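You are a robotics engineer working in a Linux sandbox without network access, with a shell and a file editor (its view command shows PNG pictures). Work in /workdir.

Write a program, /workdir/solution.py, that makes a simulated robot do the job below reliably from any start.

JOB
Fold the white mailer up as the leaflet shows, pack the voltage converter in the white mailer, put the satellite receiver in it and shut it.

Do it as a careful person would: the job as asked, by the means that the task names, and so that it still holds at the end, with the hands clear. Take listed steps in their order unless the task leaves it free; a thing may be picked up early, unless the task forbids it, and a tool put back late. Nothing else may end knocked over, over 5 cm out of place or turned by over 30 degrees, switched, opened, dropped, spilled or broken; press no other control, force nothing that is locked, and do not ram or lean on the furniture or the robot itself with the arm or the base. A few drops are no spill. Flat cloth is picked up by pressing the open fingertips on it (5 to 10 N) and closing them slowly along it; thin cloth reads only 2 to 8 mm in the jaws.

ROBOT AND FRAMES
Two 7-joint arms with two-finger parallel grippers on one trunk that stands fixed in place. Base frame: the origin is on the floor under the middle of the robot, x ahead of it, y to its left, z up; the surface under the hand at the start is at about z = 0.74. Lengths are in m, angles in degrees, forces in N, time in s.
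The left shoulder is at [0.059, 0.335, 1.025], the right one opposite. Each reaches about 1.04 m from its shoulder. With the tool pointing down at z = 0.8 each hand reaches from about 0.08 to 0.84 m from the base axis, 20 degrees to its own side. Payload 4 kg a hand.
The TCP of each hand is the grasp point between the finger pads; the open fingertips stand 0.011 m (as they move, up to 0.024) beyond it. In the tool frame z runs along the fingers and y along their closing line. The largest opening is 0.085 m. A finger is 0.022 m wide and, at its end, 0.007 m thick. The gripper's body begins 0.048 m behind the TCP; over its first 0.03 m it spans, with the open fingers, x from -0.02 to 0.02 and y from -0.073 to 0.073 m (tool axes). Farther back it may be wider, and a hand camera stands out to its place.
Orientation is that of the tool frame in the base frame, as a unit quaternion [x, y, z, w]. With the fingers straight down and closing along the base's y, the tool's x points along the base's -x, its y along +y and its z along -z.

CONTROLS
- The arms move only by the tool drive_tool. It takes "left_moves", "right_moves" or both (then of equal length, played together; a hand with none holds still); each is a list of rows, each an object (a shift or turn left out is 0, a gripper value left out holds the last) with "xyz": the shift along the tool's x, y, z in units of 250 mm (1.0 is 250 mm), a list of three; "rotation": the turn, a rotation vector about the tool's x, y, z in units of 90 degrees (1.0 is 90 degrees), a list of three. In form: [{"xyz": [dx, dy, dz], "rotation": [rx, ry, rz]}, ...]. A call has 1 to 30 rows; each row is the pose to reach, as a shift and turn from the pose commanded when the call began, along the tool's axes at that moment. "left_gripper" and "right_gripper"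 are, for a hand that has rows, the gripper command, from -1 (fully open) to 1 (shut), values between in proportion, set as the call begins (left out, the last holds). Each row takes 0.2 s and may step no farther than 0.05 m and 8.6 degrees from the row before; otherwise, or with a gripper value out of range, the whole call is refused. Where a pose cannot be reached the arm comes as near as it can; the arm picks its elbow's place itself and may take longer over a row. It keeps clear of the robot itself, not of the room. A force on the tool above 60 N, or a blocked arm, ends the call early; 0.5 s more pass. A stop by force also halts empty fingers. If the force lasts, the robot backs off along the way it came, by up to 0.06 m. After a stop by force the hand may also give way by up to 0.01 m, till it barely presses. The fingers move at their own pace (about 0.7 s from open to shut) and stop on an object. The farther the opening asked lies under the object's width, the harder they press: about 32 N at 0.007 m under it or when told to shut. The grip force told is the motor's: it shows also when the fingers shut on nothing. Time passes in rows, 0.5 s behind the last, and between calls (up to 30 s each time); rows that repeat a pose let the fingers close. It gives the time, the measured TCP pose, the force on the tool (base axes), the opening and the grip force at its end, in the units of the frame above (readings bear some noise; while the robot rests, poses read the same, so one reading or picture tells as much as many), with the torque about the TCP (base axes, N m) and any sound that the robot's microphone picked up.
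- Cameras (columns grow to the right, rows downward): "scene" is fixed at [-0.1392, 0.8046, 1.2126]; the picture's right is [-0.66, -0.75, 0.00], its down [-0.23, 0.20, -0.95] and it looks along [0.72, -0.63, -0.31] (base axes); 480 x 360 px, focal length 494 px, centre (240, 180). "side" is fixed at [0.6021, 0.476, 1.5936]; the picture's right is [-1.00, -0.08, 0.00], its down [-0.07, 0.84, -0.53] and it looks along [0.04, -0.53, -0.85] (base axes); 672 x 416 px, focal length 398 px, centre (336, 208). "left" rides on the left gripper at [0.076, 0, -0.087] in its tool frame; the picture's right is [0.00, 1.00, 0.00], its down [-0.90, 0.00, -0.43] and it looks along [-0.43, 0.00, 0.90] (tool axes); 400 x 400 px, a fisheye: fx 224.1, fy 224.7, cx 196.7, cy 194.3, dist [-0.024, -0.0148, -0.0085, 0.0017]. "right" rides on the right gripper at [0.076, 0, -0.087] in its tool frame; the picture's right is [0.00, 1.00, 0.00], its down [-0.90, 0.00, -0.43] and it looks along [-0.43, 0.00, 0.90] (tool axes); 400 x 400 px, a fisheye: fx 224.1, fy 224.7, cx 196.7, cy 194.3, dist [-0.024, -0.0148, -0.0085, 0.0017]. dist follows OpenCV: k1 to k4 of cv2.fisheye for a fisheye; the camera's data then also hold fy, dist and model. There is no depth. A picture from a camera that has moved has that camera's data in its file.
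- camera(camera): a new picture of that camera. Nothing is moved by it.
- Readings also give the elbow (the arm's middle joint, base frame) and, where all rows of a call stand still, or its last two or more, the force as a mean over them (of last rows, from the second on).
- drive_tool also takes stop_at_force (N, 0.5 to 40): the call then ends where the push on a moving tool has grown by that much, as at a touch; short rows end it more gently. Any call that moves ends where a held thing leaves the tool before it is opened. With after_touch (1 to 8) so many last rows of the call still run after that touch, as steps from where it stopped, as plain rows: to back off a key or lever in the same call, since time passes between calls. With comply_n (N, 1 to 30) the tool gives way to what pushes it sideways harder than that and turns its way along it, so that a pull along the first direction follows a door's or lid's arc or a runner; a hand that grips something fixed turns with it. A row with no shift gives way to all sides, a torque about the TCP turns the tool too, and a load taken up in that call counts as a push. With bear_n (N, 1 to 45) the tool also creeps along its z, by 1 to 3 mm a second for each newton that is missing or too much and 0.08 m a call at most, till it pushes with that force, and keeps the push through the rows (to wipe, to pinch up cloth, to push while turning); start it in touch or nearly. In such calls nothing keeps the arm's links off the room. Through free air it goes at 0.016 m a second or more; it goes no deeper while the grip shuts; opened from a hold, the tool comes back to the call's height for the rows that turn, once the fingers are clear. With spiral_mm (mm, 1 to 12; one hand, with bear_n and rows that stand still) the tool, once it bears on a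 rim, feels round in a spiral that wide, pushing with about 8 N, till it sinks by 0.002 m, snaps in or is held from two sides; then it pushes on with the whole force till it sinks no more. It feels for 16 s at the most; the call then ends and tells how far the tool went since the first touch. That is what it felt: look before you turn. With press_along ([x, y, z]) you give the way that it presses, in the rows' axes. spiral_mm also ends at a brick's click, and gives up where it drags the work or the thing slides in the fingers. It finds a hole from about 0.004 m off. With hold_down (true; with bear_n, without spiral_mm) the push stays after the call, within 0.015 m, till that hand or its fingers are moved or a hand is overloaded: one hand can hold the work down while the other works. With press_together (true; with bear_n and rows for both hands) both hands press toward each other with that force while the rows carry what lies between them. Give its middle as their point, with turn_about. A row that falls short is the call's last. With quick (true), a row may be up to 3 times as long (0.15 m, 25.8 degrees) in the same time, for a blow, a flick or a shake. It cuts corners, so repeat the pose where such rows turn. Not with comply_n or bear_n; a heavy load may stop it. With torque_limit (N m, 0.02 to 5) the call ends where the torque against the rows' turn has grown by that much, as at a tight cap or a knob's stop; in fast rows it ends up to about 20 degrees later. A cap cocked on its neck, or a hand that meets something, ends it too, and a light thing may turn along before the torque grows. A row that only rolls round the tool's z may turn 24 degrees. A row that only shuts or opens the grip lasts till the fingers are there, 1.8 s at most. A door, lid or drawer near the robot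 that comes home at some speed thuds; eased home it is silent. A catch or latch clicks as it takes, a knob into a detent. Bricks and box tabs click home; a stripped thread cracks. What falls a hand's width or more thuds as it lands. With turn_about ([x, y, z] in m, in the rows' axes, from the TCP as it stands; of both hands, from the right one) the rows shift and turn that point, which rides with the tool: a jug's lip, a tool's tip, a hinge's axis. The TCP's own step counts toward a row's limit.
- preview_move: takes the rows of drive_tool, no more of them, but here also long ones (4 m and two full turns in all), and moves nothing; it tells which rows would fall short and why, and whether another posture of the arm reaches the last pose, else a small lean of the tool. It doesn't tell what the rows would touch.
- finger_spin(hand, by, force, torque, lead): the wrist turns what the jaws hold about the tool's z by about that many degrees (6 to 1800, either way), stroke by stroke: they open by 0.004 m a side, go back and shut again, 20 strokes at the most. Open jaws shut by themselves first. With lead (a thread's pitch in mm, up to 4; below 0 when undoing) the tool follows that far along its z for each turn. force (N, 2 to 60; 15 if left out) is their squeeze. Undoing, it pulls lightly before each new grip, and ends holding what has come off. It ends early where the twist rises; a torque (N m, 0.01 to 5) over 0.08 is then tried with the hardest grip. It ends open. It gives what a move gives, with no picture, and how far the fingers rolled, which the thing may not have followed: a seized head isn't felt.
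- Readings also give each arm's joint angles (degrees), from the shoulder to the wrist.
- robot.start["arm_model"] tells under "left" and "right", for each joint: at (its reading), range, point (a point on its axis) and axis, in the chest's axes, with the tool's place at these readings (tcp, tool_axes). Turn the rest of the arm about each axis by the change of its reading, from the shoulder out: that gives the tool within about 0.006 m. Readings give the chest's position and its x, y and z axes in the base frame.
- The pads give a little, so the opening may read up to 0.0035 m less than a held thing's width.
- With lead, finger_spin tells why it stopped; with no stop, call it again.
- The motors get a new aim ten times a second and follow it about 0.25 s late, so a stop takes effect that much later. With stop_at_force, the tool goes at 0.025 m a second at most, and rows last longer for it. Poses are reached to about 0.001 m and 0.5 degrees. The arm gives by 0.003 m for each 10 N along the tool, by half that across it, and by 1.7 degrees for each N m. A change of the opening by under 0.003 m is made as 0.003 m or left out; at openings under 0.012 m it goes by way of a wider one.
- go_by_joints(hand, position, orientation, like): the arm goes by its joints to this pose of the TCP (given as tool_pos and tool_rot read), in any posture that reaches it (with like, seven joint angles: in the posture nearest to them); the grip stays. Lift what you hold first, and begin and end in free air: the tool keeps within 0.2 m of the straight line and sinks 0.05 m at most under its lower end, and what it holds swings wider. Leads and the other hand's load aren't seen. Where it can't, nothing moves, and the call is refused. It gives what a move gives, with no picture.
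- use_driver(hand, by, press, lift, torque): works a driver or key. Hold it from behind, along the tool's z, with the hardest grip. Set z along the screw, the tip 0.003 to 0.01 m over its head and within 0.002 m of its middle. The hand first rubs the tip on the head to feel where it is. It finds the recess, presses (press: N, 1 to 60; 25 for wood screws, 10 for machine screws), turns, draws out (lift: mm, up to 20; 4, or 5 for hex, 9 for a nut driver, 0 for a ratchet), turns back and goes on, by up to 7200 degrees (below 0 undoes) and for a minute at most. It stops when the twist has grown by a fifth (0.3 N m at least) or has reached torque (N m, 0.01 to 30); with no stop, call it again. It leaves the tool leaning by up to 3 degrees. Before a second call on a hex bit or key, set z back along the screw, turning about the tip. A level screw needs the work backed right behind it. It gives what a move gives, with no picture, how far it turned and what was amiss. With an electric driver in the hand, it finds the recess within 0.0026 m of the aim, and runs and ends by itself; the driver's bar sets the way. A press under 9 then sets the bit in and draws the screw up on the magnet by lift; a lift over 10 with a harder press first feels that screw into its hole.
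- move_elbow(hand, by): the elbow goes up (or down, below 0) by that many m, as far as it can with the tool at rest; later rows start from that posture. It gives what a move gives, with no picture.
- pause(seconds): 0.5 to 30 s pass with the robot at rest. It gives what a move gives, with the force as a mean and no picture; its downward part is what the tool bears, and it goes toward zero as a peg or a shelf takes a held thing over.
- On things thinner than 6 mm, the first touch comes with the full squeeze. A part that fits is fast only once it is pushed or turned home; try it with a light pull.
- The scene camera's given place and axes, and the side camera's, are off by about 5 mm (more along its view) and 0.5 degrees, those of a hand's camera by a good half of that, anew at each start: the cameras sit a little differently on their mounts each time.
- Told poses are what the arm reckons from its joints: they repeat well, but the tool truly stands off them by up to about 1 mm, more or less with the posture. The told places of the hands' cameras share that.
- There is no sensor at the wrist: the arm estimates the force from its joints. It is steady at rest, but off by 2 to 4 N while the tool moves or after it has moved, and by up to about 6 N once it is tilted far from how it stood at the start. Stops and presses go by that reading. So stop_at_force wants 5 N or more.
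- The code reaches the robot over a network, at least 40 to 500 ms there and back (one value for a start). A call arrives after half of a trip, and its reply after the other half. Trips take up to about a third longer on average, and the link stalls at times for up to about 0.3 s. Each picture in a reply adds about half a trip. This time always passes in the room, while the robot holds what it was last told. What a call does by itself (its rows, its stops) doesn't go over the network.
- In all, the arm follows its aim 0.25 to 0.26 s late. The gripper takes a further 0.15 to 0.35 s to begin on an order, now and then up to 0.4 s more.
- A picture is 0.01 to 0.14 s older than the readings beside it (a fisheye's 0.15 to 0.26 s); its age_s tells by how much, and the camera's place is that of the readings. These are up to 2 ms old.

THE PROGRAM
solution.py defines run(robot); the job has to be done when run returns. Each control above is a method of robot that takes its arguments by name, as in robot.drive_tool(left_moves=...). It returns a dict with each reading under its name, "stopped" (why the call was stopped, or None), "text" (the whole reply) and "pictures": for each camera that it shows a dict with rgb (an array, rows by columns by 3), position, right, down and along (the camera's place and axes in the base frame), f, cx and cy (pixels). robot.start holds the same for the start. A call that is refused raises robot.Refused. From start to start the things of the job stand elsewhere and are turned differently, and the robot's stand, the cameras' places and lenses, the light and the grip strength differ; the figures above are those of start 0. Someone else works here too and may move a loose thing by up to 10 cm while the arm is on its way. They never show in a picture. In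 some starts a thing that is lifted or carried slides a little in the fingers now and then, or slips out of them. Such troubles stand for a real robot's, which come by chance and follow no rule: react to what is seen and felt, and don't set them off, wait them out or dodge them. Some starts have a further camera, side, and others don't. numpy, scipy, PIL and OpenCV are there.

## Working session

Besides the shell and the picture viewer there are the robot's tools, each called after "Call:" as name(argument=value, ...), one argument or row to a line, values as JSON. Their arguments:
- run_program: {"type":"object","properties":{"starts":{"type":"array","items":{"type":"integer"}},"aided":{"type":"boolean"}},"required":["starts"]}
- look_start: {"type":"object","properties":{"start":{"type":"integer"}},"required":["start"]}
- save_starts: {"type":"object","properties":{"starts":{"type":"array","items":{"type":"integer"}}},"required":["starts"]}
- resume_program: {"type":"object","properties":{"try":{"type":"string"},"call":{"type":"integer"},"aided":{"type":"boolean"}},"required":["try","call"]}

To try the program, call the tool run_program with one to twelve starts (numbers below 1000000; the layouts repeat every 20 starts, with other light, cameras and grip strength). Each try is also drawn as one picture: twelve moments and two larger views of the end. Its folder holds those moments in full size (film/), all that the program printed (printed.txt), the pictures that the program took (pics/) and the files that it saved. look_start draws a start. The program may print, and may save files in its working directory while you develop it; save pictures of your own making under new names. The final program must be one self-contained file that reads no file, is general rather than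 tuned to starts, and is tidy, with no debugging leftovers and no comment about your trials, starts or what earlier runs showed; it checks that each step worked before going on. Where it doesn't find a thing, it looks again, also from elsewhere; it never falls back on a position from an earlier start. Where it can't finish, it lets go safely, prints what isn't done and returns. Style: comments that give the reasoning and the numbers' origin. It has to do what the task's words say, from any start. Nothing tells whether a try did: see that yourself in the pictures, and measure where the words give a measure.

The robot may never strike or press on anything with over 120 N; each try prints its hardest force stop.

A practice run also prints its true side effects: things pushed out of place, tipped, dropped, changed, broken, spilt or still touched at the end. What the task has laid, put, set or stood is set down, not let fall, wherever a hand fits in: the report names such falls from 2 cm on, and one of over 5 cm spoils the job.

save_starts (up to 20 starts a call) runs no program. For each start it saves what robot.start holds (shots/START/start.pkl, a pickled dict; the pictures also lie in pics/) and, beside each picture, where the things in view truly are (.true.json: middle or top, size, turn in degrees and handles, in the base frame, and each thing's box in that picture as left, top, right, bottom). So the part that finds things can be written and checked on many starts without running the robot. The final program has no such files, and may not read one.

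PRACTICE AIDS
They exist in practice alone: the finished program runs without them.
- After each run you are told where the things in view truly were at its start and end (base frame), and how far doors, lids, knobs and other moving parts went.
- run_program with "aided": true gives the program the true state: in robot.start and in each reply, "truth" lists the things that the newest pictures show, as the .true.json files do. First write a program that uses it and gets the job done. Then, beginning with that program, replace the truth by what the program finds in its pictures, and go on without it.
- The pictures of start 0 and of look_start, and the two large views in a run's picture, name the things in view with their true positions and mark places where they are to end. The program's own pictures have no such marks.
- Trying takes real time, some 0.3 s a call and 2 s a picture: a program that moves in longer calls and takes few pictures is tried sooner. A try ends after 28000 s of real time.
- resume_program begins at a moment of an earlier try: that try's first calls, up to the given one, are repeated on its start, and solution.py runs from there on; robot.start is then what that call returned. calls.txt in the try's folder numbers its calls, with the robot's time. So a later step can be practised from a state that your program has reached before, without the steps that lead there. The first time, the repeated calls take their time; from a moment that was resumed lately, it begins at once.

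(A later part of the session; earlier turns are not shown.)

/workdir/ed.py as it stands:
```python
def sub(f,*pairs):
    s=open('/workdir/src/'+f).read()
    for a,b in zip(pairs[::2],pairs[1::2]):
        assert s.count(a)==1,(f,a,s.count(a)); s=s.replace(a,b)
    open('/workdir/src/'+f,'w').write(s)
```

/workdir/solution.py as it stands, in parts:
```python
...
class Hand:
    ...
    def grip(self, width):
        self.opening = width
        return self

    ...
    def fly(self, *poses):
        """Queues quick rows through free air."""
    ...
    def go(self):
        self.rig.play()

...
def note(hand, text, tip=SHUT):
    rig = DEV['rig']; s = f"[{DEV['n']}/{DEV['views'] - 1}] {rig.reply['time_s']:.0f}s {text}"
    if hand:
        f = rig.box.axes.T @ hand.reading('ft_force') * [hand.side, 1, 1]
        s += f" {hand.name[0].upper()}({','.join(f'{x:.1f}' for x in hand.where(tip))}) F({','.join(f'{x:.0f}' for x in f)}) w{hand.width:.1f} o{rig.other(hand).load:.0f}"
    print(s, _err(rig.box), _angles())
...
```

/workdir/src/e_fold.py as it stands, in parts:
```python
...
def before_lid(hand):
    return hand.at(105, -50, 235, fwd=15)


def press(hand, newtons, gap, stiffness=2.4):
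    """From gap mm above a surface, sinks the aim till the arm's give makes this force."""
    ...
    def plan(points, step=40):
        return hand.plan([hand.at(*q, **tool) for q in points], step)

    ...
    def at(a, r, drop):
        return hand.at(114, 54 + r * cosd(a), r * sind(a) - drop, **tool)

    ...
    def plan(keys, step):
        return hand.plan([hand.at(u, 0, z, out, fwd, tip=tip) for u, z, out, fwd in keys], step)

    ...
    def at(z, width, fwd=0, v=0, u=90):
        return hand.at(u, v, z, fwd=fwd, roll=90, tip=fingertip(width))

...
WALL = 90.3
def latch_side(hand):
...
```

```bash
cd /workdir; cat src/e_fold.py
```

```text
def home(hand):
    """Clear of the mailer, with the camera on it."""
    return hand.at(100, 55, 245, roll=5)


def aside(hand):
    return hand.at(230, -20, 200, fwd=10, roll=30)


def before_lid(hand):
    return hand.at(105, -50, 235, fwd=15)


def press(hand, newtons, gap, stiffness=2.4):
    """From gap mm above a surface, sinks the aim till the arm's give makes this force."""
    start, depth = hand.last, 0.6 * newtons / stiffness
    hand.lift(-gap, 10).lift(-depth, 4).go()
    for _ in range(3):
        if hand.load > newtons - 4:
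            return
        hand.lift(-min((newtons - hand.load) / stiffness, 9), 4).go()
    if hand.load < newtons - 10:
        raise Upset('nothing bears the hand')


def hold_flat(hand, u, v, out):
    """Pins the card to the table with the outer edge of the shut fingers."""
    tip = SHUT + [0, -7.5, 0]
    hand.grip(0).fly(hand.at(u + 10, v, 90, out, tip=tip), hand.at(u, v, 25, out, tip=tip)).go()
    press(hand, 45, 22)


def let_go(hand, z=90):
    """Takes a holding hand straight up."""
    hand.lift(15, 8)
    hand.lift(z - hand.rig.box.local(hand.last[0])[2] + 24, 40)


def hook(hand, edge, normal, hinge_normal, radius, passes, repeats, **tool):
    """Starts a flat panel up: a pad pushes against its edge and rises, taking it along by friction."""
    edge, normal, hinge_normal = (np.array([*q, 0.0]) for q in (edge, normal, hinge_normal))
    tip, sunk, raised = tool['tip'], -2.2 * Z, 0

    def plan(points, step=40):
        return hand.plan([hand.at(*q, **tool) for q in points], step)

    def arc(z):
        r = radius - 0.7 * push
        inward = np.sqrt(r * r - raised ** 2) - np.sqrt(r * r - z * z)
        return edge - (push + more * min(z / 50, 1)) * normal - inward * hinge_normal + (z - raised) * Z

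    hand.fly(hand.at(*edge + 7 * normal + 40 * Z, **tool)).go()
    for height, push, more in passes + passes[-1:] * repeats:
        plan([edge + 7 * normal + z * Z for z in (20, 10, 5, 2.5, 1, 0)] + [edge + 6 * normal + sunk] * 2)
        plan([edge - d * normal + sunk for d in [*np.arange(-4, push, 2), push]] + [edge - push * normal]).go()
        aimed = -push
        for _ in range(3):
            lag = (hand.where(tip) - edge) @ normal - aimed
            if abs(lag - push) < 1.2:
                break
            aimed -= push - lag
            plan([edge + aimed * normal + sunk, edge + aimed * normal]).go()
        else:
            raise Upset('no edge was felt')
        note(hand, f'hook lag={lag:.1f} aimed={aimed:.1f}', tip)
        edge = edge + (aimed + lag) * normal
        plan([arc(z) for z in [*np.arange(raised + 1, raised + 10), *np.arange(raised + 10, 30, 2), *np.arange(max(30, raised + 10), height, 4), height]]).go()
        lag = (hand.where(tip) - arc(height)) @ hinge_normal
        note(hand, f'hooktop lag={lag:.1f}', tip)
        low = arc(0.32 * height)
        plan([arc(0.78 * height), arc(0.53 * height), low, low + (push + more + 7) * normal], 15)
        if lag > 1.2 and height == passes[-1][0]:
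            break
        raised = 0.04 * radius
    return edge


def front_wall(rig):
    hand, u, length, hinge = rig.right, 30, 60.5, -54
    tool = dict(fwd=3, roll=90, tip=fingertip(85, -1))
    angle, rig.angles['front'] = rig.angles.get('front', 0), 68

    def behind(a, back=0, up=0):
        if a < 90:
            return hand.at(u, hinge - (length - 3.5) * cosd(a) - back, length * sind(a) - 12 + up, **tool)
        r = length - 12
        return hand.at(u, hinge + 1 - r * cosd(a) - 1.5 * sind(a), 2.5 + r * sind(a) - 1.5 * cosd(a), **tool)

    start = max(14, angle - 6)
    hand.grip(85).fly(hand.at(u + 60, -125, 120, **tool))
    if angle < 12:
        hinge = hook(hand, (u, hinge - length), (0, -1), (0, -1), length, [(29, 8, 1.5)], 2, **tool)[1] + length
    else:
        hand.fly(behind(start, 13, 50)).go()
    hand.plan([behind(start, 13, 1.5)] + [behind(a) for a in [*range(start, 138, 6), 140]], 10).go()
    note(hand, 'front fold', tool['tip'])
    hand.plan([behind(a) for a in range(140, 60, -12)] + [hand.at(u, -95, z, **tool) for z in (50, 100)], 20).go()


def back_wall(rig, top):
    hand, radius = rig.right, 150
    tool = dict(fwd=-3, roll=90, tip=fingertip(85, 1))
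    angle, rig.angles['back'] = rig.angles.get('back', 0), 0.55 * top - 13

    def at(a, r, drop):
        return hand.at(114, 54 + r * cosd(a), r * sind(a) - drop, **tool)

    def behind(a):
        return at(a, radius - 0.5, 14) if a < 90 else at(a, radius - 14, 0)

    start = max(8, angle - 6)
    hand.grip(85)
    if angle < 12:
        hand.fly(hand.at(130, 150, 130, yaw=-19, **tool))
        hook(hand, (108, 204.5), (sind(19), cosd(19)), (0, 1), radius + 0.5, [(56, 4.5, 0), (98, 4, -0.5)], 1, yaw=-19, **tool)
    else:
        hand.fly(at(start, radius + 8, -70)).go()
    hand.plan([at(start, radius + 10, 14)], 20)
    hand.plan([behind(a) for a in [*range(start, top, 5), top]], 15).go()
    note(hand, 'back fold', tool['tip'])
    low = top / 2 - 12
    hand.plan([behind(a) for a in np.arange(top, low, -8)] + [at(low, radius, 14), at(low, radius, -56)], 25).go()


EAR_PATHS = {
    'back': [(158, 75, 80, 18, 18), (160, 88, 40, 19, 18), (154, 97, 24, 22, 18), (142, 98, 20, 26, 18),
             (141, 80, 21, 28, 18), (140, 70, 23, 28, 18), (136, 57, 27, 28, 17), (129, 45, 29, 28, 15),
             (120, 35, 30, 26, 12), (110, 28, 32, 23, 10), (99, 25, 34, 20, 8), (87, 27, 37, 17, 6),
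             (75, 33, 39, 15, 4), (63, 42, 35, 15, 4), (54, 53, 29, 15, 4)],
    'front': [(130, -106, 80, 0, -6), (130, -106, 35, 0, -6), (131, -90, 32, 0, -5), (132, -75, 29, 0, -2),
              (131, -58, 28, 0, 2), (127, -45, 29, 0, 3), (120, -35, 30, 0, 4), (110, -28, 32, 0, 5),
              (99, -25, 34, 0, 6), (87, -27, 37, 2, 6), (76, -32, 39, 3, 6), (64, -41, 35, 4, 6), (55, -51, 30, 4, 6)],
}


def ear(hand, wall):
    keys = EAR_PATHS[wall]
    path = [hand.at(*key) for key in keys]
    hand.rig.angles.update({f'{hand.name} {wall} ear': 87, wall: 56})
    if wall == 'back':
        hand.fly(hand.at(165, 30, 170, 10, 10))
    hand.grip(0).fly(path[0]).go()
    hand.plan(path[1:4], 10).go()
    hand.plan(path[4:-4], 10).plan(path[-4:], 8).go()
    note(hand, 'ear top')
    u, v, _, out, fwd = keys[-6]
    hand.plan(path[-2:-7:-1] + [hand.at(u + 8, v, 90, out, fwd)], 20).go()


def raise_side(hand):
    width = 60
    tip = fingertip(width, -1)
    hand.grip(width).fly(hand.at(226, 0, 120, 4, tip=tip))
    hook(hand, (219, 0), (1, 0), (1, 0), 85, [(46.5, 5.5, 0)], 0, out=4, tip=tip + [0, 0, 0.5])

    def behind(a):
        r, out = np.interp(a, [5, 20, 35, 70], [120, 113, 110, 108]), np.interp(a, [5, 30, 70], [8, 12, 15])
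        return 93.4 + r * cosd(a) - 9 * sind(out), 1.5 + r * sind(a) - 9 * cosd(out), out, min(8, a / 7)

    def plan(keys, step):
        return hand.plan([hand.at(u, 0, z, out, fwd, tip=tip) for u, z, out, fwd in keys], step)

    over = [(110, 102, 17, 8), (95, 104, 20, 8), (78, 102, 23, 8), (62, 95, 25, 8), (53, 85, 25, 8)]
    plan([(226, 3, 8, 0)] + [behind(a) for a in [*range(5, 27, 3), *range(30, 71, 5)]], 12)
    plan(over, 8).go()
    note(hand, 'side over', tip)
    plan(over[::-1] + [(140, 92, 15, 8), (165, 88, 10, 8)], 12)
    plan([(165, 135, 10, 8)], 25).go()


def hold_ears(hand):
    def at(z, width, fwd=0, v=0, u=90):
        return hand.at(u, v, z, fwd=fwd, roll=90, tip=fingertip(width))

    hand.grip(85).fly(at(100, 85, v=2)).go()
    hand.plan([at(70, 85, v=2), at(62, 85, v=2), at(57, 85, v=2)], 15).go()
    note(hand, 'ears touch', fingertip(85))
    for width, z in ((60, 57), (40, 55)):
        hand.grip(width).plan([at(z, width)] * 2).go()
        note(hand, 'ears', fingertip(width))
    hand.grip(20).plan([at(51, 20, 4, 2), at(48, 20, 8, 4, 88), at(45, 20, 10, 5, 88), at(43, 20, 10, 5, 88)]).go()
    note(hand, 'ears', fingertip(20))


def roll_side(hand):
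    def plan(keys, width, step=40):
        return hand.plan([hand.at(u, 0, z, out, 8, tip=fingertip(width, 1)) for u, z, out in keys], step)

    hand.grip(50)
    if hand.rig.angles[hand.name + ' inner'] < 20:
        plan([(190, 135, 5), (190, 78, 5)], 50, 20)
        plan([(170, 80, 5), (150, 88, 5), (125, 100, 5), (105, 105, 10), (85, 105, 17), (66, 99, 25), (55, 86, 30)], 50, 8)
    else:
        plan([(160, 135, 5), (140, 95, 20)], 50, 20)
        plan([(112, 74, 30), (75, 72, 30)], 50, 8)
    plan([(52, 74, 30), (51, 62, 24), (49, 48, 14), (48, 34, 0)], 50, 6).go()
    note(hand, 'rolled', fingertip(50, 1))
    hand.grip(35)
    plan([(62, 26, 0)] * 3, 35).go()


def squeeze_side(hand):
    steps = [(24, 24), (19, 17), (16, 10), (13, 0)]
    for _ in range(12):
        for width, order in steps:
            hand.grip(order).plan([hand.at(95.5, 0, 21, fwd=8, tip=fingertip(width, -1))] * 3).go()
        note(hand, f'squeeze', fingertip(hand.width, -1))
        if hand.width < 7:
            raise Upset('the side wall is not between the fingers')
        if hand.width < 12:
            return
        steps = [(hand.width + 4, hand.width + 4), (hand.width - 3, 0)]
    raise Upset('the inner wall does not come up to the outer one')


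WALL = 90.3


def latch_side(hand):
    rig = hand.rig

    def at(v, z, fwd):
        return hand.at(WALL, v, z, fwd=fwd)

    hand.grip(16).plan([at(0, 22, 8)] * 3 + [at(10, 27, 20), at(25, 33, 35), at(37, 36, 45)], 10)
    for _ in range(3):
        hand.plan([at(37, 27, 45)], 5).go()
        hand.grip(0).wait(4).go()
        note(hand, 'shut')
        hand.plan([at(37, 12, 45)], 3).go()
        for _ in range(5):
            limit = 44 if rig.clicks >= 2 else 51
            if hand.load > limit - 2:
                break
            hand.lift(-min((limit - hand.load) / 2.2, 6), 2).go()
        hand.wait(5).plan([at(37, 22, 45)], 5).go()
        note(hand, f'eased clicks={rig.clicks}')
        if rig.clicks >= 2:
            break
        hand.grip(16).plan([at(37, 33, 45)] * 3)
    hand.go()
    hand.grip(25).plan([at(37, 26, 45)] * 2 + [at(35, 36, 45), at(25, 38, 35)], 12)
    hand.plan([at(5, 70, 30), at(-30, 125, 20)], 25).go()
    hand.fly(before_lid(hand)).go()


def take_wall(hand, goal, depth, v=-10, z=42, fwd=22):
    """Pinches a finished side wall, slides the box to goal and presses it on the table."""
    rig = hand.rig
    hand.grip(35).fly(before_lid(hand), hand.at(WALL, -40, 125, fwd=22)).go()
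    hand.plan([hand.at(WALL, -22, 74, fwd=22)], 30)
    if hand.feel(hand.at(WALL, -14, 50, fwd=22)):
        raise Upset('a finger came down on the wall')
    hand.plan([hand.at(WALL, v, z, fwd=fwd)], 20).go()
    hand.grip(0).wait(1).go()
    if not 7 < hand.width < 12:
        raise Upset('the wall is not between the fingers')
    hand.plan([hand.at(WALL, v, z, fwd=fwd, place=rig.box.toward(goal, k / 4)) for k in range(1, 5)], 15)
    rig.box = goal
    hand.lift(-depth, 3).go()
    note(hand, 'pinch')


def leave_wall(hand, depth):
    hand.lift(depth, 4).go()
    hand.grip(28).wait(3).plan([hand.at(WALL, -20, 68, fwd=22), hand.at(WALL, -40, 125, fwd=22)], 30).go()
    hand.fly(before_lid(hand))


WING_PATH = [(180, -10, 160, 10, 10, 30), (172, 78, 130, 14, 0, 15), (124, 78, 110, 28, 0), (120, 66.5, 106, 30, 0),
             (121.5, 51.5, 106, 30, 3), (116.6, 35, 106, 30, 6), (104.5, 22, 106, 28, 10), (91, 16, 106, 25, 15),
             (72, 16, 108, 20, 22), (54.5, 25.5, 110, 15, 28), (46.5, 36.5, 110, 12, 30), (44.5, 44, 110, 12, 30),
             (44, 49, 110, 12, 30)]


def wing(hand):
    path = [hand.at(*key) for key in WING_PATH]
    hand.rig.angles[hand.name + ' wing'] = 94
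    hand.grip(0).fly(path[0]).go()
    hand.plan(path[1:3], 30).go()
    hand.plan(path[3:], 8).wait(4).go()
    note(hand, 'wing top')
    hand.plan(path[-2:-7:-1] + [hand.at(110, -5, 125, 25, 15), hand.at(130, -30, 150, 15, 15)], 15).go()


def on_flap(lid, flap, r):
    """(v, z) on the tuck flap's outer face, r mm from its hinge, with lid and flap at these angles."""
    a = lid + flap
    return 54 - 104.5 * sind(lid) - r * sind(a) + 1.5 * cosd(a), 62.5 + 104.5 * cosd(lid) + r * cosd(a) + 1.5 * sind(a)


def tuck_flap(rig):
    hand = rig.right
    lean, start = rig.angles.get('lid', 0), rig.angles.get('flap', 0)
    rig.angles['flap'] = 54
    v, z = on_flap(lean, start, 54.5)
    deeper = 3.5 + 2 * rig.tries
    hand.grip(0).fly(hand.at(110, -30, 240, 10, 10), hand.at(0, 40, 250, 10, 10)).go()
    hand.plan([hand.at(0, v + 1, z + 5, 10, 10)], 15).plan([hand.at(0, v, z - deeper, 10, 10)], 2)
    for lid, flap in ((3, 8), (6, 17), (5, 30), (4, 50), (3, 70), (2, 90), (0, 110)):
        v, z = on_flap(lean + lid, flap, 54.5)
        if flap > start:
            hand.plan([hand.at(0, v, z - deeper * (flap < 60), 10, 15 if flap < 100 else 25)], 6)
    hand.go()
    note(hand, 'flap')
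    hand.plan([hand.at(0, -25, 170, 10, 20), hand.at(0, -25, 220, 10, 20)], 15).go()


def shut_lid(rig):
    hand, stop = rig.right, rig.left
    lid, flap = rig.angles['lid'], rig.angles['flap'] + 6

    def behind(u, v, z):
        return stop.at(u, v, z, 50, -15, 180, 20)

    def front_finger(lid, flap, above=0, fwd=0):
        v, z = on_flap(lid, flap, 30)
        return hand.at(0, v, z + above, fwd=fwd + np.interp(lid, [30, 70], [-15, 24]), roll=90, tip=fingertip(40, -1))

    def rear_finger(lid, fwd, width=55, r=64):
        return hand.at(0, 54 - r * sind(lid) + 1.5 * cosd(lid), 62.5 + r * cosd(lid) + 1.5 * sind(lid),
                       fwd=fwd, roll=90, tip=fingertip(width, 1))

    stop.grip(0).fly(stop.at(190, 0, 140, 25, 10, 60), behind(150, 110, 90), behind(60, 95, 55))
    hand.grip(40).fly(hand.at(60, -10, 250, roll=60), front_finger(lid, flap, 40, 12)).go()
    stop.plan([behind(10, 73, 35)], 25).plan([behind(10, 66.3, 35)], 3)
    hand.plan([front_finger(lid, flap, 5)], 10).wait(3)
    hand.plan([front_finger(lid, a) for a in (30, 60, 90, 116) if a > flap], 8)
    hand.plan([front_finger(a, 119) for a in (15, 30, 45, 60, 65, 70) if a > lid], 8).go()
    note(hand, 'tucked')
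    rig.angles.update(lid=91, flap=88)
    hand.grip(55).plan([rear_finger(70, 24, 40), rear_finger(72, 18), rear_finger(74, 12)])
    hand.plan([rear_finger(80, 0), rear_finger(85, -5), rear_finger(97, -5)], 4).go()
    note(hand, 'lid down')
    hand.lift(100)
    stop.plan([behind(20, 85, 45), behind(150, 110, 110)], 30).go()
    stop.fly(stop.at(190, 0, 160, 25, 10, 60))


def drag(rig, goal):
    """Slides the blank with a fingertip of each hand on its outer walls."""
    start = rig.box

    def at(hand, place, z):
        near = min(p.base([140 * hand.side, 0, 0])[0] for p in (start, goal)) < 0.39
        return hand.at(140, 0, z, 10, -15 if near else 10, yaw=-hand.side * wrap(place.yaw + 90),
                       tip=SHUT + [-11 if near else 11, -7.6, 0], place=place)

    for hand in rig.hands:
        hand.grip(0).fly(at(hand, start, 110), at(hand, start, 25))
    rig.play()
    n = 1 + int(max(np.linalg.norm(start.local(goal.origin)) / 12, abs(wrap(goal.yaw - start.yaw)) / 3))
    for hand in rig.hands:
        hand.plan([at(hand, start, 6)], 10).plan([at(hand, start, -1)], 3)
    rig.play()
    note(rig.left, 'drag'), note(rig.right, 'drag')
    for hand in rig.hands:
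        hand.plan([at(hand, start.toward(goal, k / n), -1) for k in range(1, n + 1)]).wait(1)
        hand.plan([at(hand, goal, 8)], 4).plan([at(hand, goal, 80)])
    rig.play()
    rig.box = goal
```

```bash
cd /workdir; cat src/f_pack.py src/z_dev.py
```

```text
def elbow_in(hand, pose):
    """Joint angles like those that reach this pose with the elbow leaning inward."""
    (x, y, _), R = pose
    heading = np.degrees(np.arctan2(y + 0.335, x - 0.12))
    return [heading + 20, 35, 30, 100, -12, 45, 190 - hand.bearing(R) - heading]


def facing(thing, turn=0):
    return Place(thing.x, thing.y, wrap(thing.yaw + turn + 185, 180) - 185)


def find_device(hand, name):
    for x, y in ((0.52, -0.24), (0.66, -0.24), (0.42, -0.24), (0.58, -0.33)):
        spot = Place(x, y, -90)
        pose = hand.at(0, 0, 280, roll=30, place=spot)
        hand.go_like(pose, elbow_in(hand, pose))
        thing = spot_devices(hand.rig.view(hand), spot, 330, 26).get(name)
        if thing:
            return thing
    raise Upset(f'the {name} is not to be seen')


def over(hand, place, size, v, z):
    return hand.in_reach(hand.at(0, v, z, fwd=10, tip=fingertip(size), place=place))


def hover(hand, name, thing, turn, size):
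    """Opens the hand over a device, following it if it has moved. Gives the devices seen from there."""
    hand.grip(min(size + 22, 85)).wait(1).go()
    for _ in range(3):
        pose = over(hand, facing(thing, turn), size, 30, 120)
        hand.go_like(pose, elbow_in(hand, pose))
        things = spot_devices(hand.rig.view(hand), thing, 170, 26)
        if name not in things:
            raise Upset(f'the {name} is no longer where it was')
        guess, thing = thing, things[name]
        if facing(thing, turn).near(facing(guess, turn), 25, 20):
            break
    note(None, 'device ' + dev_err(name, thing))
    return things


def crowding(things, name):
    """How far a device must go along its u, so that a finger has 35 mm between it and the other."""
    for other in things.keys() - {name}:
        points = things[name].local(things[other].base(grid(1, 0.1) * [*DEVICES[other], 0] / 2))
        u = points[np.abs(points[..., 1]) < 20, 0]
        gap = np.abs(u).min(initial=np.inf) - DEVICES[name][0] / 2
        if gap < 26:
            return (gap - 35) * np.sign(u.mean())
    return 0


def take(hand, name, place, size):
    """Shuts the fingers across this size of a device, 6 mm above what it lies on. Gives their height."""
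    hand.plan([over(hand, place, size, 0, z) for z in (60, 36)], 30)
    hand.feel(over(hand, place, size, 0, -4))
    ground = min(hand.where(fingertip(hand.width, finger))[2] for finger in (-1, 1)) - 2
    note(hand, f'felt {ground:.1f}', fingertip(hand.width))
    if ground > 18:
        raise Upset(f'a finger came down on the {name}')
    z = max(ground, 0) + 6
    hand.plan([over(hand, place, size, 0, z)], 5).go()
    hand.grip(0).wait(1).go()
    note(hand, 'gripped')
    if abs(hand.width - size) > 3:
        raise Upset(f'the fingers missed the {name}')
    return z


def off_centre(hand, name):
    """How far the held device's middle lies beyond the fingertips, away from the camera."""
    p, R = hand.pose
    x, y, z = p + R @ fingertip(hand.width) / 1000
    tips = Place(x, y, np.degrees(np.arctan2(-R[1, 1], -R[0, 1])))
    points = grid(70, 1)[:, 54:-54] + [0, 0, 1000 * (z - TABLE) + 12]
    light = np.log(hand.rig.view(hand).colours(tips.base(points)).sum(-1) + 30)
    detail = np.abs(light - cv2.GaussianBlur(light, (7, 1), 1.5)).mean(1)
    off = np.convolve(detail, np.ones(LABEL[0]), 'same').argmax() - 70
    note(None, f'held {off} ' + dev_err(name, tips))
    return off


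def pick(hand, name, thing):
    """Takes a device across its width. Where the other leaves no room, first moves it off by its ends."""
    width, length = DEVICES[name]
    things = hover(hand, name, thing, 0, width)
    away = crowding(things, name)
    if away:
        thing = things[name].shifted(away, 0)
        place = facing(hover(hand, name, things[name], 90, length)[name], 90)
        z = take(hand, name, place, length)
        goal = Place(thing.x, thing.y, place.yaw)
        hand.plan([over(hand, at, length, 0, z + up) for at, up in ((place, 4), (goal, 4), (goal, -1))], 10).go()
        hand.grip(85).wait(2).plan([over(hand, goal, length, 0, 100)], 20).go()
        things = hover(hand, name, thing, 0, width)
    place = facing(things[name])
    take(hand, name, place, width)
    if abs(off_centre(hand, name)) > 6:
        raise Upset(f'the {name} is not held by its middle')
    hand.carrying = True
    hand.plan([over(hand, place, width, 0, 52)], 20).go()


def carry(hand, name):
    """Brings a device beside the box, low over the table and well clear of the lid's wing."""
    tip = fingertip(DEVICES[name][0])
    v = np.clip(hand.where()[1], -15, 120)
    hand.fly(*[hand.at(*key, 55, fwd=10, tip=tip) for key in ((255, v), (255, -15), (200, -15))]).go()


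def lay_in(hand, name, u):
    rig, width, tilt = hand.rig, DEVICES[name][0], -u / 3
    tip = fingertip(width)
    if abs(off_centre(hand, name)) > 11:
        raise Upset(f'the {name} has slid in the fingers')

    def at(part, v, z):
        p, R = hand.at(u * part, v, z, fwd=10, tip=tip)
        R = rig.box.axes @ rot(Y, tilt) @ rig.box.axes.T @ R
        return rig.box.base([u * part, v, z]) - R @ tip / 1000, R

    hand.plan([hand.at(180, -12, 97, fwd=10, tip=tip), hand.at(100, -12, 97, fwd=10, tip=tip), at(0.6, -8, 97)])
    hand.plan([at(0.7, -2, 60), at(1, 3, 38)], 20)
    hand.feel(at(1, 3, 9 + width / 2 * sind(abs(tilt))))
    note(hand, 'set ' + dev_err(name, rig.box), tip)
    if abs(hand.width - width) > 3:
        raise Upset(f'the {name} slipped out')
    hand.carrying = False
    hand.grip(width + 5).wait(2).go()
    hand.plan([at(0.95, 3, 38), at(0.7, -2, 60), at(0.6, -8, 110), hand.at(120, -30, 160, fwd=10, tip=tip)], 30).go()


def pattern(views, box, u):
    """How much the brightness varies along u at this spot in the box. A device's label and rim give
    0.05 and more, the bare floor under 0.02; the shadows of the lid and walls run along u."""
    contrasts = []
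    for view in views[:2]:
        light = np.log(view.colours(box.base(grid(30, 1)[:, 8:-8] + [u, 3, 21])).sum(-1) + 10)
        detail = cv2.GaussianBlur(light, (0, 0), 1) - cv2.GaussianBlur(light, (0, 0), 4, sigmaY=1)
        contrasts.append(detail[8:-8, 8:-8].std())
    note(None, f'contrast {np.round(contrasts, 3)}')
    return max(contrasts)


# ---------------------------------------------------------------- development only
import builtins, pickle, os, time, traceback
_log = open('log.txt', 'w')
def print(*a, **k): builtins.print(*a, file=_log, flush=True)
DEV = {'truth': {}, 'n': 0, 'views': 0, 'el': 0}
def _see(reply):
    for t in reply.get('truth') or []: DEV['truth'][t['name']] = dict(t, n=DEV['n'])
_REF = {'front wall': (0, -54), 'back wall': (0, 54), 'right outer wall': (93.4, 0), 'left outer wall': (-93.4, 0)}
_FLAT = {'front wall': (0, -84.3), 'back wall': (0, 84.5), 'lid': (0, 167), 'tuck flap': (0, 246.7)}
for _n, _s in (('right', 1), ('left', -1)):
    _FLAT.update({_n + ' outer wall': (_s * 123.8, 0), _n + ' wall top': (_s * 157.6, 0), _n + ' inner wall': (_s * 191, 0)})
def truebox():
    a = []; b = []; y0 = None
    for t in DEV['truth'].values():
        if t['n'] != DEV['n']: continue
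        n = t['name'][13:]
        if t['name'] == 'white mailer': a.append((0, 0)); b.append(t['centre'][:2]); y0 = t['yaw']
        if n in _REF: a.append(_REF[n]); b.append(t['pivot'][:2])
        if n in _FLAT and abs(t['centre'][2] - 0.7415) < 0.0015: a.append(_FLAT[n]); b.append(t['centre'][:2])
    if not a or (len(a) < 3 and y0 is None): return None
    a = np.array(a) / 1000; b = np.array(b); A = a - a.mean(0); B = b - b.mean(0)
    y = np.degrees(np.arctan2((A[:, 0] * B[:, 1] - A[:, 1] * B[:, 0]).sum(), (A * B).sum())) if len(a) > 2 else y0
    return Place(*(b.mean(0) - rot(Z, y)[:2, :2] @ a.mean(0)), y)
def _err(B):
    T = truebox()
    return '' if T is None else f"d=({B.local(T.origin)[0]:.1f},{B.local(T.origin)[1]:.1f},{wrap(T.yaw - B.yaw):.1f})"
_shown = {}
def _angles():
    out = []
    for t in DEV['truth'].values():
        if 'now' in t and abs(t['now'] - _shown.get(t['name'], 0)) > 2.5:
            _shown[t['name']] = t['now']; out.append(''.join(w[0] for w in t['name'].split()[2:]).upper() + f"={t['now']:.0f}")
    m = DEV['truth'].get('white mailer')
    if m and m['tilt']: out.append(f"tilt{m['tilt']}")
    return ' '.join(out)
def note(hand, text, tip=SHUT):
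    rig = DEV['rig']; s = f"[{DEV['n']}/{DEV['views'] - 1}] {rig.reply['time_s']:.0f}s {text}"
    if hand:
        f = rig.box.axes.T @ hand.reading('ft_force') * [hand.side, 1, 1]
        s += f" {hand.name[0].upper()}({','.join(f'{x:.1f}' for x in hand.where(tip))}) F({','.join(f'{x:.0f}' for x in f)}) w{hand.width:.1f} o{rig.other(hand).load:.0f}"
    print(s, _err(rig.box), _angles())
_call, _view, _run, _init, _true = Rig.call, Rig.view, run, Rig.__init__, Rig.true_up
def call(self, control, **k):
    before = {n: np.array(t['centre']) for n, t in DEV['truth'].items() if n in ('white mailer', *DEVICES)}
    was = {t['name']: t['now'] for t in DEV['truth'].values() if 'now' in t}, [h.width for h in self.hands]
    _call(self, control, **k); DEV['n'] += 1; _see(self.reply); r = self.reply
    for n, c in before.items():
        t = DEV['truth'][n]; d = np.linalg.norm(np.array(t['centre']) - c)
        if t['n'] != DEV['n'] or d < 0.012: continue
        if n == 'white mailer' and min(np.linalg.norm(self.box.origin[:2] - t['centre'][:2]), np.linalg.norm(sum(h.pose[0][:2] for h in self.hands) / 2 - t['centre'][:2])) < 0.02: continue
        if n != 'white mailer' and (min(np.linalg.norm(h.pose[0] - t['centre']) for h in self.hands) < 0.03 or np.linalg.norm(self.box.origin[:2] - t['centre'][:2]) < 0.06): continue
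        print(f"  MOVED [{DEV['n']}] {n} {c} -> {t['centre']} {t['yaw']} hands {r['left_tool_pos']} {r['right_tool_pos']}")
    if r['stopped']: print(f"  STOP [{DEV['n']}]", r['stopped'][:160], r['left_ft_force'], r['right_ft_force'])
    for l in r['text'].split('\n'):
        if 'out of reach' in l or 'short by' in l or l.startswith('heard'): print(f"  > [{DEV['n']}]", l[:200], *([r['left_joint angles'], r['right_joint angles']] if 'heard' not in l else []))
    if r['right_elbow'][1] < min(-0.37, DEV['el'] - 0.005) and DEV['n'] > 2: DEV['el'] = r['right_elbow'][1]; print(f"  ELBOW [{DEV['n']}]", r['right_elbow'])
    if control != 'drive_tool' and VERBOSE: print(f"  {control} [{DEV['n']}] {r['time_s']}", np.round(r['left_joint angles']).tolist(), np.round(r['right_joint angles']).tolist(), r['right_elbow'])
    pickle.dump(dict(box=(self.box.x, self.box.y, self.box.yaw), angles=self.angles, mounts=[self.mounts[h] for h in self.hands], aims=[h.aim for h in self.hands], q=[r['left_joint angles'], r['right_joint angles']], F=[r['left_ft_force'], r['right_ft_force']], n=DEV['n'], control=control, args=k, was=was, widths=[h.width for h in self.hands]), DEV['trace']); DEV['trace'].flush()
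def view(self, hand):
    class Spy:
        def camera(_, **k):
            r = robot.camera(**k); DEV['n'] += 1; _see(r); return r
    robot, self.robot = self.robot, Spy()
    try: v = _view(self, hand)
    finally: self.robot = robot
    T = truebox()
    pickle.dump(dict(picture=v.picture, mount=self.mounts[hand], hand=hand.name, box=(self.box.x, self.box.y, self.box.yaw), angles=dict(self.angles), true=T and (T.x, T.y, T.yaw), truth=DEV['truth'], n=DEV['n']), open(f"view{DEV['views']:02d}.pkl", 'wb'))
    DEV['views'] += 1
    return v
def true_up(self, hands):
    for h in hands:
        e = np.linalg.norm(h.pose[0] - h.aim[0]) * 1000, np.degrees(np.linalg.norm(turn_between(h.pose[1], h.aim[1])))
        if e[0] > 2 or e[1] > 0.85: print(f"  OFF [{DEV['n']}] {h.name} {e[0]:.1f} mm {e[1]:.1f} deg")
    _true(self, hands)
def init(self, robot):
    _init(self, robot); DEV['rig'] = self; DEV['trace'] = open('trace.pkl', 'wb'); _see(robot.start)
Rig.call, Rig.view, Rig.__init__, Rig.true_up = call, view, init, true_up
def dev_err(name, P):
    t = DEV['truth'][name]; q = P.local(np.array(t['centre']))
    return f"e=({q[0]:.0f},{q[1]:.0f},{q[2]:.0f},{wrap(t['yaw'] - 90 - P.yaw, 180):.0f})"
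def run(robot):
    try: _run(robot)
    except Exception: print(traceback.format_exc()[-700:])
    note(None, 'END')
USE_TRUTH = True
VERBOSE = False
```

```bash
cd /workdir; cat src/g_job.py; cat mk.sh; cat ed.py
```

```text
POSTURES = {'left': [-10, 10, -30, 110, 15, 45, 135], 'right': [20, 10, -25, 100, 30, 50, 100]}
BAND, BLANK, FRONT, UPRIGHT = (245, -60, 60), (150, -60, 295), (150, -140, 0), (150, -75, 200)


def overview(hand, place=None):
    return hand.at(170, 50, 290, fwd=28, roll=20, place=place)


def rear_view(hand):
    return hand.at(130, 90, 230, out=25, roll=90)


def look(rig):
    """Finds the mailer anew with both cameras, adding views from elsewhere while few of its edges show."""
    for _ in range(3):
        rig.views = []
        for vantage in (home, rear_view, overview):
            for hand in rig.hands:
                hand.fly(vantage(hand))
            rig.play()
            rig.views += [rig.view(hand) for hand in rig.hands]
            box, support = find_place(rig.views, rig.box, rig.angles)
            note(None, f'look {support:.0f} {_err(box)} before')
            if support > 130:
                break
        if support < 70:
            break
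        steady, rig.box = box.near(rig.box, 15, 6), box
        if steady:
            for hand in rig.hands:
                hand.fly(home(hand))
            rig.play()
            return
    raise Upset('the mailer is not to be seen')


def glance(rig, hand):
    """Makes sure, with the free hand's camera, that the mailer did not move before it was held."""
    box, support = fit_place([rig.view(hand)], rig.box, rig.angles)
    note(None, f'glance {support:.0f} {_err(box)} before')
    if support > 40 and box.near(rig.box, 10, 5):
        if not box.near(rig.box, 4, 2.5):
            rig.box = box
    elif support > 40 or rig.tries == 0:
        raise Upset('the mailer has moved')


def judge(rig, *options):
    """Notes which of these settings of the hinges the last look shows, and gives its number."""
    best = likeliest(rig.views, rig.box, rig.angles, options)
    rig.angles.update(best)
    note(None, f'judge {best} {np.sort(DBG[-1])[-1] - np.sort(DBG[-1])[-2]:.0f}')
    return options.index(best)


def bring(rig, *room):
    """Slides the mailer, while its side walls lie flat, to where there is this room around it."""
    goal = rig.ground.spot(*room)
    for _ in range(4):
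        if rig.box.near(goal, 14, 3):
            return
        drag(rig, rig.box.toward(goal, 1.1))
        look(rig)
        note(None, f'goal {goal.x:.3f} {goal.y:.3f}')
    if not rig.box.near(goal, 40, 8):
        raise Upset('the mailer does not slide along')


def station(rig, y):
    return Place(rig.ground.spot(UPRIGHT).x, y, -90)


def shift(rig, hand, y):
    """Slides the box by a finished side wall, unless it is near enough to this station."""
    if rig.box.near(station(rig, y), 20, 4):
        return False
    take_wall(hand, station(rig, y), 0)
    leave_wall(hand, 0)
    look(rig)
    return True


def find_mailer(rig):
    spot = SQUARE.shifted(*[(0, 0), (0, 110), (-80, 40), (80, 40)][rig.tries % 4])
    for hand in rig.hands:
        hand.go_like(overview(hand, spot), POSTURES[hand.name])
    views = [rig.view(hand) for hand in rig.hands]
    for hand in rig.hands:
        hand.fly(hand.at(150, 10, 290, roll=5, place=spot))
    rig.play()
    views += [rig.view(hand) for hand in rig.hands]
    box, support = fit_place(views, rough_place(views, spot, {}, 250, range(-180, 180, 6)), {})
    note(None, f'survey {support:.0f} {_err(box)}')
    if support < 120:
        raise Upset('the mailer is not to be seen')
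    rig.box, rig.ground = box, Ground(views, box)


def calibrate(rig):
    bring(rig, BAND, BLANK, FRONT)
    views = []
    for key in ((130, -10, 200, 0, 0, 170), (150, 60, 170, 0, 0, 90), (150, -20, 200, 0, 10, 10)):
        for hand in rig.hands:
            hand.fly(hand.at(*key))
        rig.play()
        views += [rig.view(hand) for hand in rig.hands]
    box, mounts, spread = fit_mounts(views, find_place(views[-2:], rig.box, {})[0], rig.mounts)
    note(None, f'calibrated {spread:.2f} {_err(box)}')
    if spread > 0.9:
        raise Upset('the pictures of the mailer do not agree')
    rig.box, rig.mounts = box, mounts


def stands(rig, wall, least):
    judge(rig, *[{wall: angle} for angle in range(0, 88, 3)])
    return rig.angles[wall] >= least


def fold_front(rig):
    bring(rig, BAND, BLANK, FRONT)
    hold_flat(rig.left, 25, 30, 35)
    glance(rig, rig.right)
    front_wall(rig)
    let_go(rig.left)


def fold_back(rig, top, hold):
    bring(rig, BAND, BLANK)
    hold_flat(rig.left, *hold)
    glance(rig, rig.right)
    back_wall(rig, top)
    let_go(rig.left)


def fold_ears(rig, hand):
    holder = rig.other(hand)
    bring(rig, BAND, UPRIGHT)
    hold_flat(holder, *((20, 0, 35) if holder is rig.left else (40, 0, 10)))
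    glance(rig, hand)
    for wall in ('back', 'front'):
        if not rig.angles.get(f'{hand.name} {wall} ear'):
            ear(hand, wall)
    let_go(holder, 110)


def are_folded(rig, *names):
    return all([judge(rig, {name: 0}, {name: 90}) for name in names])


def side_states(hand):
    """A side wall flat; sprung back from being raised, rolled, or squeezed a little or fully; and locked."""
    states = [{f'{hand.name} {part}': angle for part, angle in zip(('outer', 'top', 'inner'), angles)}
              for angles in ((0, 0, 0), (46, 22, 5), (46, 48, 9), (48, 48, 36), (50, 52, 59), (90, 90, 90))]
    if hand.name == 'right':
        for state, walls in zip(states, (58, 58, 66, 66, 66, 90)):
            state.update(front=walls, back=walls)
    return states


def fold_side(rig, hand):
    holder, (flat, raised, *_, locked) = rig.other(hand), side_states(hand)
    outer = rig.angles.get(hand.name + ' outer', 0)
    if outer < 90:
        rig.clicks = 0
    if hand is rig.left:
        take_wall(holder, station(rig, 0.03), 8, 0, 30, 10)
    elif outer == 0:
        bring(rig, BAND, UPRIGHT)
        hold_flat(holder, 40, 0, 10)
    glance(rig, hand)
    if outer == 0:
        rig.angles.update(raised)
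        raise_side(hand)
        if hand is rig.right:
            let_go(holder, 110)
            look(rig)
        else:
            hand.fly(home(hand)).go()
            rig.views = [rig.view(hand)]
        if judge(rig, flat, raised) == 0:
            raise Upset('the side wall stayed flat')
    if hand is rig.right:
        hold_ears(holder)
    hand.fly(hand.at(190, 0, 170, 5, 8)).go()
    if outer < 90:
        roll_side(hand)
        rig.angles.update(locked)
    else:
        hand.grip(35).fly(hand.at(80, -20, 125, fwd=8)).go()
        hand.plan([hand.at(80, 0, 75, fwd=8), hand.at(80, 0, 26, fwd=8)], 15).go()
    squeeze_side(hand)
    latch_side(hand)
    if hand is rig.right:
        let_go(holder, 110)
    else:
        leave_wall(holder, 8)


def is_latched(rig, hand):
    if judge(rig, *side_states(hand)) < 5:
        look(rig)
    return judge(rig, *side_states(hand)) == 5 and rig.clicks >= 2


def pack(rig, name):
    hand = rig.right
    if rig.tries == 0:
        rig.slot = min((-37, 36), key=lambda u: pattern(rig.views, rig.box, u) - 0.02 * (u < 0))

    def go_beside():
        hand.grip(85).fly(hand.at(230, -20, 240, roll=30)).go()

    go_beside()
    thing = find_device(hand, name)
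    if shift(rig, rig.left, np.clip(thing.y + 0.235, 0.03, 0.16)):
        go_beside()
    pick(hand, name, thing)
    carry(hand, name)
    note(hand, 'carried ' + dev_err(name, Place(*hand.pose[0][:2], -90)))
    box, support = find_place([rig.view(rig.left)], rig.box, rig.angles)
    note(None, f'left look {support:.0f} {_err(box)} before')
    if support > 60 and not box.near(rig.box, 4, 2.5):
        rig.box = box
    rig.left.fly(aside(rig.left)).go()
    lay_in(hand, name, rig.slot)
    hand.go_like(home(hand), [20, 30, -20, 85, 15, 65, 130])


def is_packed(rig, name):
    seen = [spot_devices(view, rig.box, 100, 21).get(name) for view in rig.views]
    inside = any((np.abs(rig.box.local(thing.origin)) < [70, 35, 1]).all() for thing in seen if thing)
    return inside or pattern(rig.views, rig.box, rig.slot) > 0.032


def fold_wing(rig, hand):
    holder = rig.other(hand)
    take_wall(holder, station(rig, 0.03 if hand is rig.left else 0.14), 6)
    hand.fly(home(hand)).go()
    glance(rig, hand)
    wing(hand)
    hand.fly(aside(hand))
    leave_wall(holder, 6)


def fold_flap(rig):
    take_wall(rig.left, station(rig, 0.14), 6)
    glance(rig, rig.right)
    tuck_flap(rig)
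    rig.right.fly(aside(rig.right))
    leave_wall(rig.left, 6)


def is_bent(rig):
    judge(rig, *[dict(lid=lid, flap=flap) for lid in range(-1, 16, 2) for flap in (0, 25, 54)])
    return rig.angles['flap'] == 54


def shut(rig):
    if rig.angles['lid'] < 16:
        shift(rig, rig.left, 0.02)
    shut_lid(rig)


def is_shut(rig):
    ajar = [dict(lid=lid, flap=flap) for lid in range(0, 73, 8) for flap in (-40, 0, 30, 56, 90, 120)]
    return judge(rig, dict(lid=91, flap=88), *ajar) == 0


def back_off(rig):
    """Sets down or lets go of what is held and takes the hands straight up, a holding one last."""
    rig.quick = False
    for hand in rig.hands:
        hand.queue = []
    for hand in sorted(rig.hands, key=lambda hand: hand.load):
        carrying, hand.carrying = hand.carrying, False
        if carrying and hand.width > 40:
            p, R = hand.aim
            hand.feel((p - Z * hand.where(fingertip(hand.width))[2] / 1000, R))
        if hand.width > 2 and hand.reading('grasp_force') > 5:
            hand.grip(min(hand.width + 10, 85)).wait(3).go()
        height = hand.where()[2]
        if height < 220:
            p, R = hand.lift(15, 8).last
            hand.plan([hand.in_reach((p + Z * (225 - height) / 1000, R))], 30).go()


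def achieve(rig, work, done):
    """Does a step and looks at the result, up to four times."""
    trouble = 'it does not look right'
    for rig.tries in range(4):
        try:
            work()
            if not done:
                return
        except Upset as upset:
            trouble = upset
            note(None, f'UPSET {upset}'[:150])
            back_off(rig)
        if rig.ground:
            look(rig)
        if done and done():
            return
        note(None, 'RETRY')
    raise Upset(trouble)


def steps(rig):
    left, right = rig.hands
    yield 'find the mailer', lambda: find_mailer(rig), None
    yield 'measure it', lambda: calibrate(rig), None
    yield 'fold up the front wall', lambda: fold_front(rig), lambda: stands(rig, 'front', 54)
    yield 'raise the back wall', lambda: fold_back(rig, 100, (20, -25, 35)), lambda: stands(rig, 'back', 24)
    yield 'crease it', lambda: fold_back(rig, 146, (190, -10, 20)), lambda: stands(rig, 'back', 54)
    for hand in (right, left):
        yield (f'fold in the {hand.name} ears', lambda hand=hand: fold_ears(rig, hand),
               lambda hand=hand: are_folded(rig, f'{hand.name} back ear', f'{hand.name} front ear'))
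    for hand in (right, left):
        yield f'lock the {hand.name} side wall', lambda hand=hand: fold_side(rig, hand), lambda hand=hand: is_latched(rig, hand)
    for name in DEVICES:
        yield f'pack the {name}', lambda name=name: pack(rig, name), lambda name=name: is_packed(rig, name)
    for hand in (left, right):
        yield (f'fold in the {hand.name} wing', lambda hand=hand: fold_wing(rig, hand),
               lambda hand=hand: are_folded(rig, hand.name + ' wing'))
    yield 'fold the tuck flap', lambda: fold_flap(rig), lambda: is_bent(rig)
    yield 'shut the lid', lambda: shut(rig), lambda: is_shut(rig)


def run(robot):
    rig = Rig(robot)
    to_do = list(steps(rig))
    try:
        while to_do:
            note(None, '== ' + to_do[0][0])
            achieve(rig, *to_do[0][1:])
            del to_do[0]
        print('The mailer is folded, packed and shut.')
    except Upset as upset:
        print(f'Stopped: {upset}. Not done: ' + ', '.join(what for what, *_ in to_do) + '.')
#!/bin/bash
cd /workdir; cat src/[a-y]_*.py src/z_dev.py $1 > solution.py; python chk.py
def sub(f,*pairs):
    s=open('/workdir/src/'+f).read()
    for a,b in zip(pairs[::2],pairs[1::2]):
        assert s.count(a)==1,(f,a,s.count(a)); s=s.replace(a,b)
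    open('/workdir/src/'+f,'w').write(s)
```

```bash
cd /workdir; python - <<'E'
from ed import sub
sub('e_fold.py','''    hand.plan([at(5, 70, 30), at(-30, 125, 20)], 25).go()
    hand.fly(before_lid(hand)).go()
''','''    hand.plan([at(5, 70, 30), at(-5, 90, 20)], 25).go()


def seat_side(hand):
    hand.grip(0).plan([hand.at(88, 0, 85, fwd=10)] * 2 + [hand.at(88, 0, 80, fwd=10)], 20)
    press(hand, 33, 15, 1.8)
    note(hand, 'seated')
    hand.plan([hand.at(88, 0, 70, fwd=10)], 8)
''')
sub('g_job.py','''    latch_side(hand)
''','''    latch_side(hand)
    if rig.clicks >= 2:
        seat_side(hand)
    hand.plan([hand.at(WALL, -30, 125, fwd=20)], 25).go()
    hand.fly(before_lid(hand)).go()
''')
E
./mk.sh; grep -n USE_TRUTH solution.py; cat chk.py; cat last.sh; cat short.sh
```

```text
1542:USE_TRUTH = True
import builtins,dis,types,solution
def walk(c):
    for i in dis.get_instructions(c):
        if i.opname in('LOAD_GLOBAL',) and not hasattr(solution,i.argval) and not hasattr(builtins,i.argval): print('UNDEFINED',c.co_name,i.argval)
    for k in c.co_consts:
        if isinstance(k,types.CodeType): walk(k)
walk(compile(open('solution.py').read(),'s','exec'))
d=$(ls -d /workdir/runs/* | tail -${1:-1} | head -1); echo $d; cat $d/log.txt | cut -c1-${2:-220}; tail -5 $d/printed.txt | cut -c1-300
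./last.sh ${1:-1} 400 | sed -E 's/M\[[^]]*\] [-0-9.]+ tilt0//; s/ el=[-0-9.]+//; s/ (RLW|LLW|L)=-?[0-3]\.[0-9]//g' | cut -c1-${2:-210}
```

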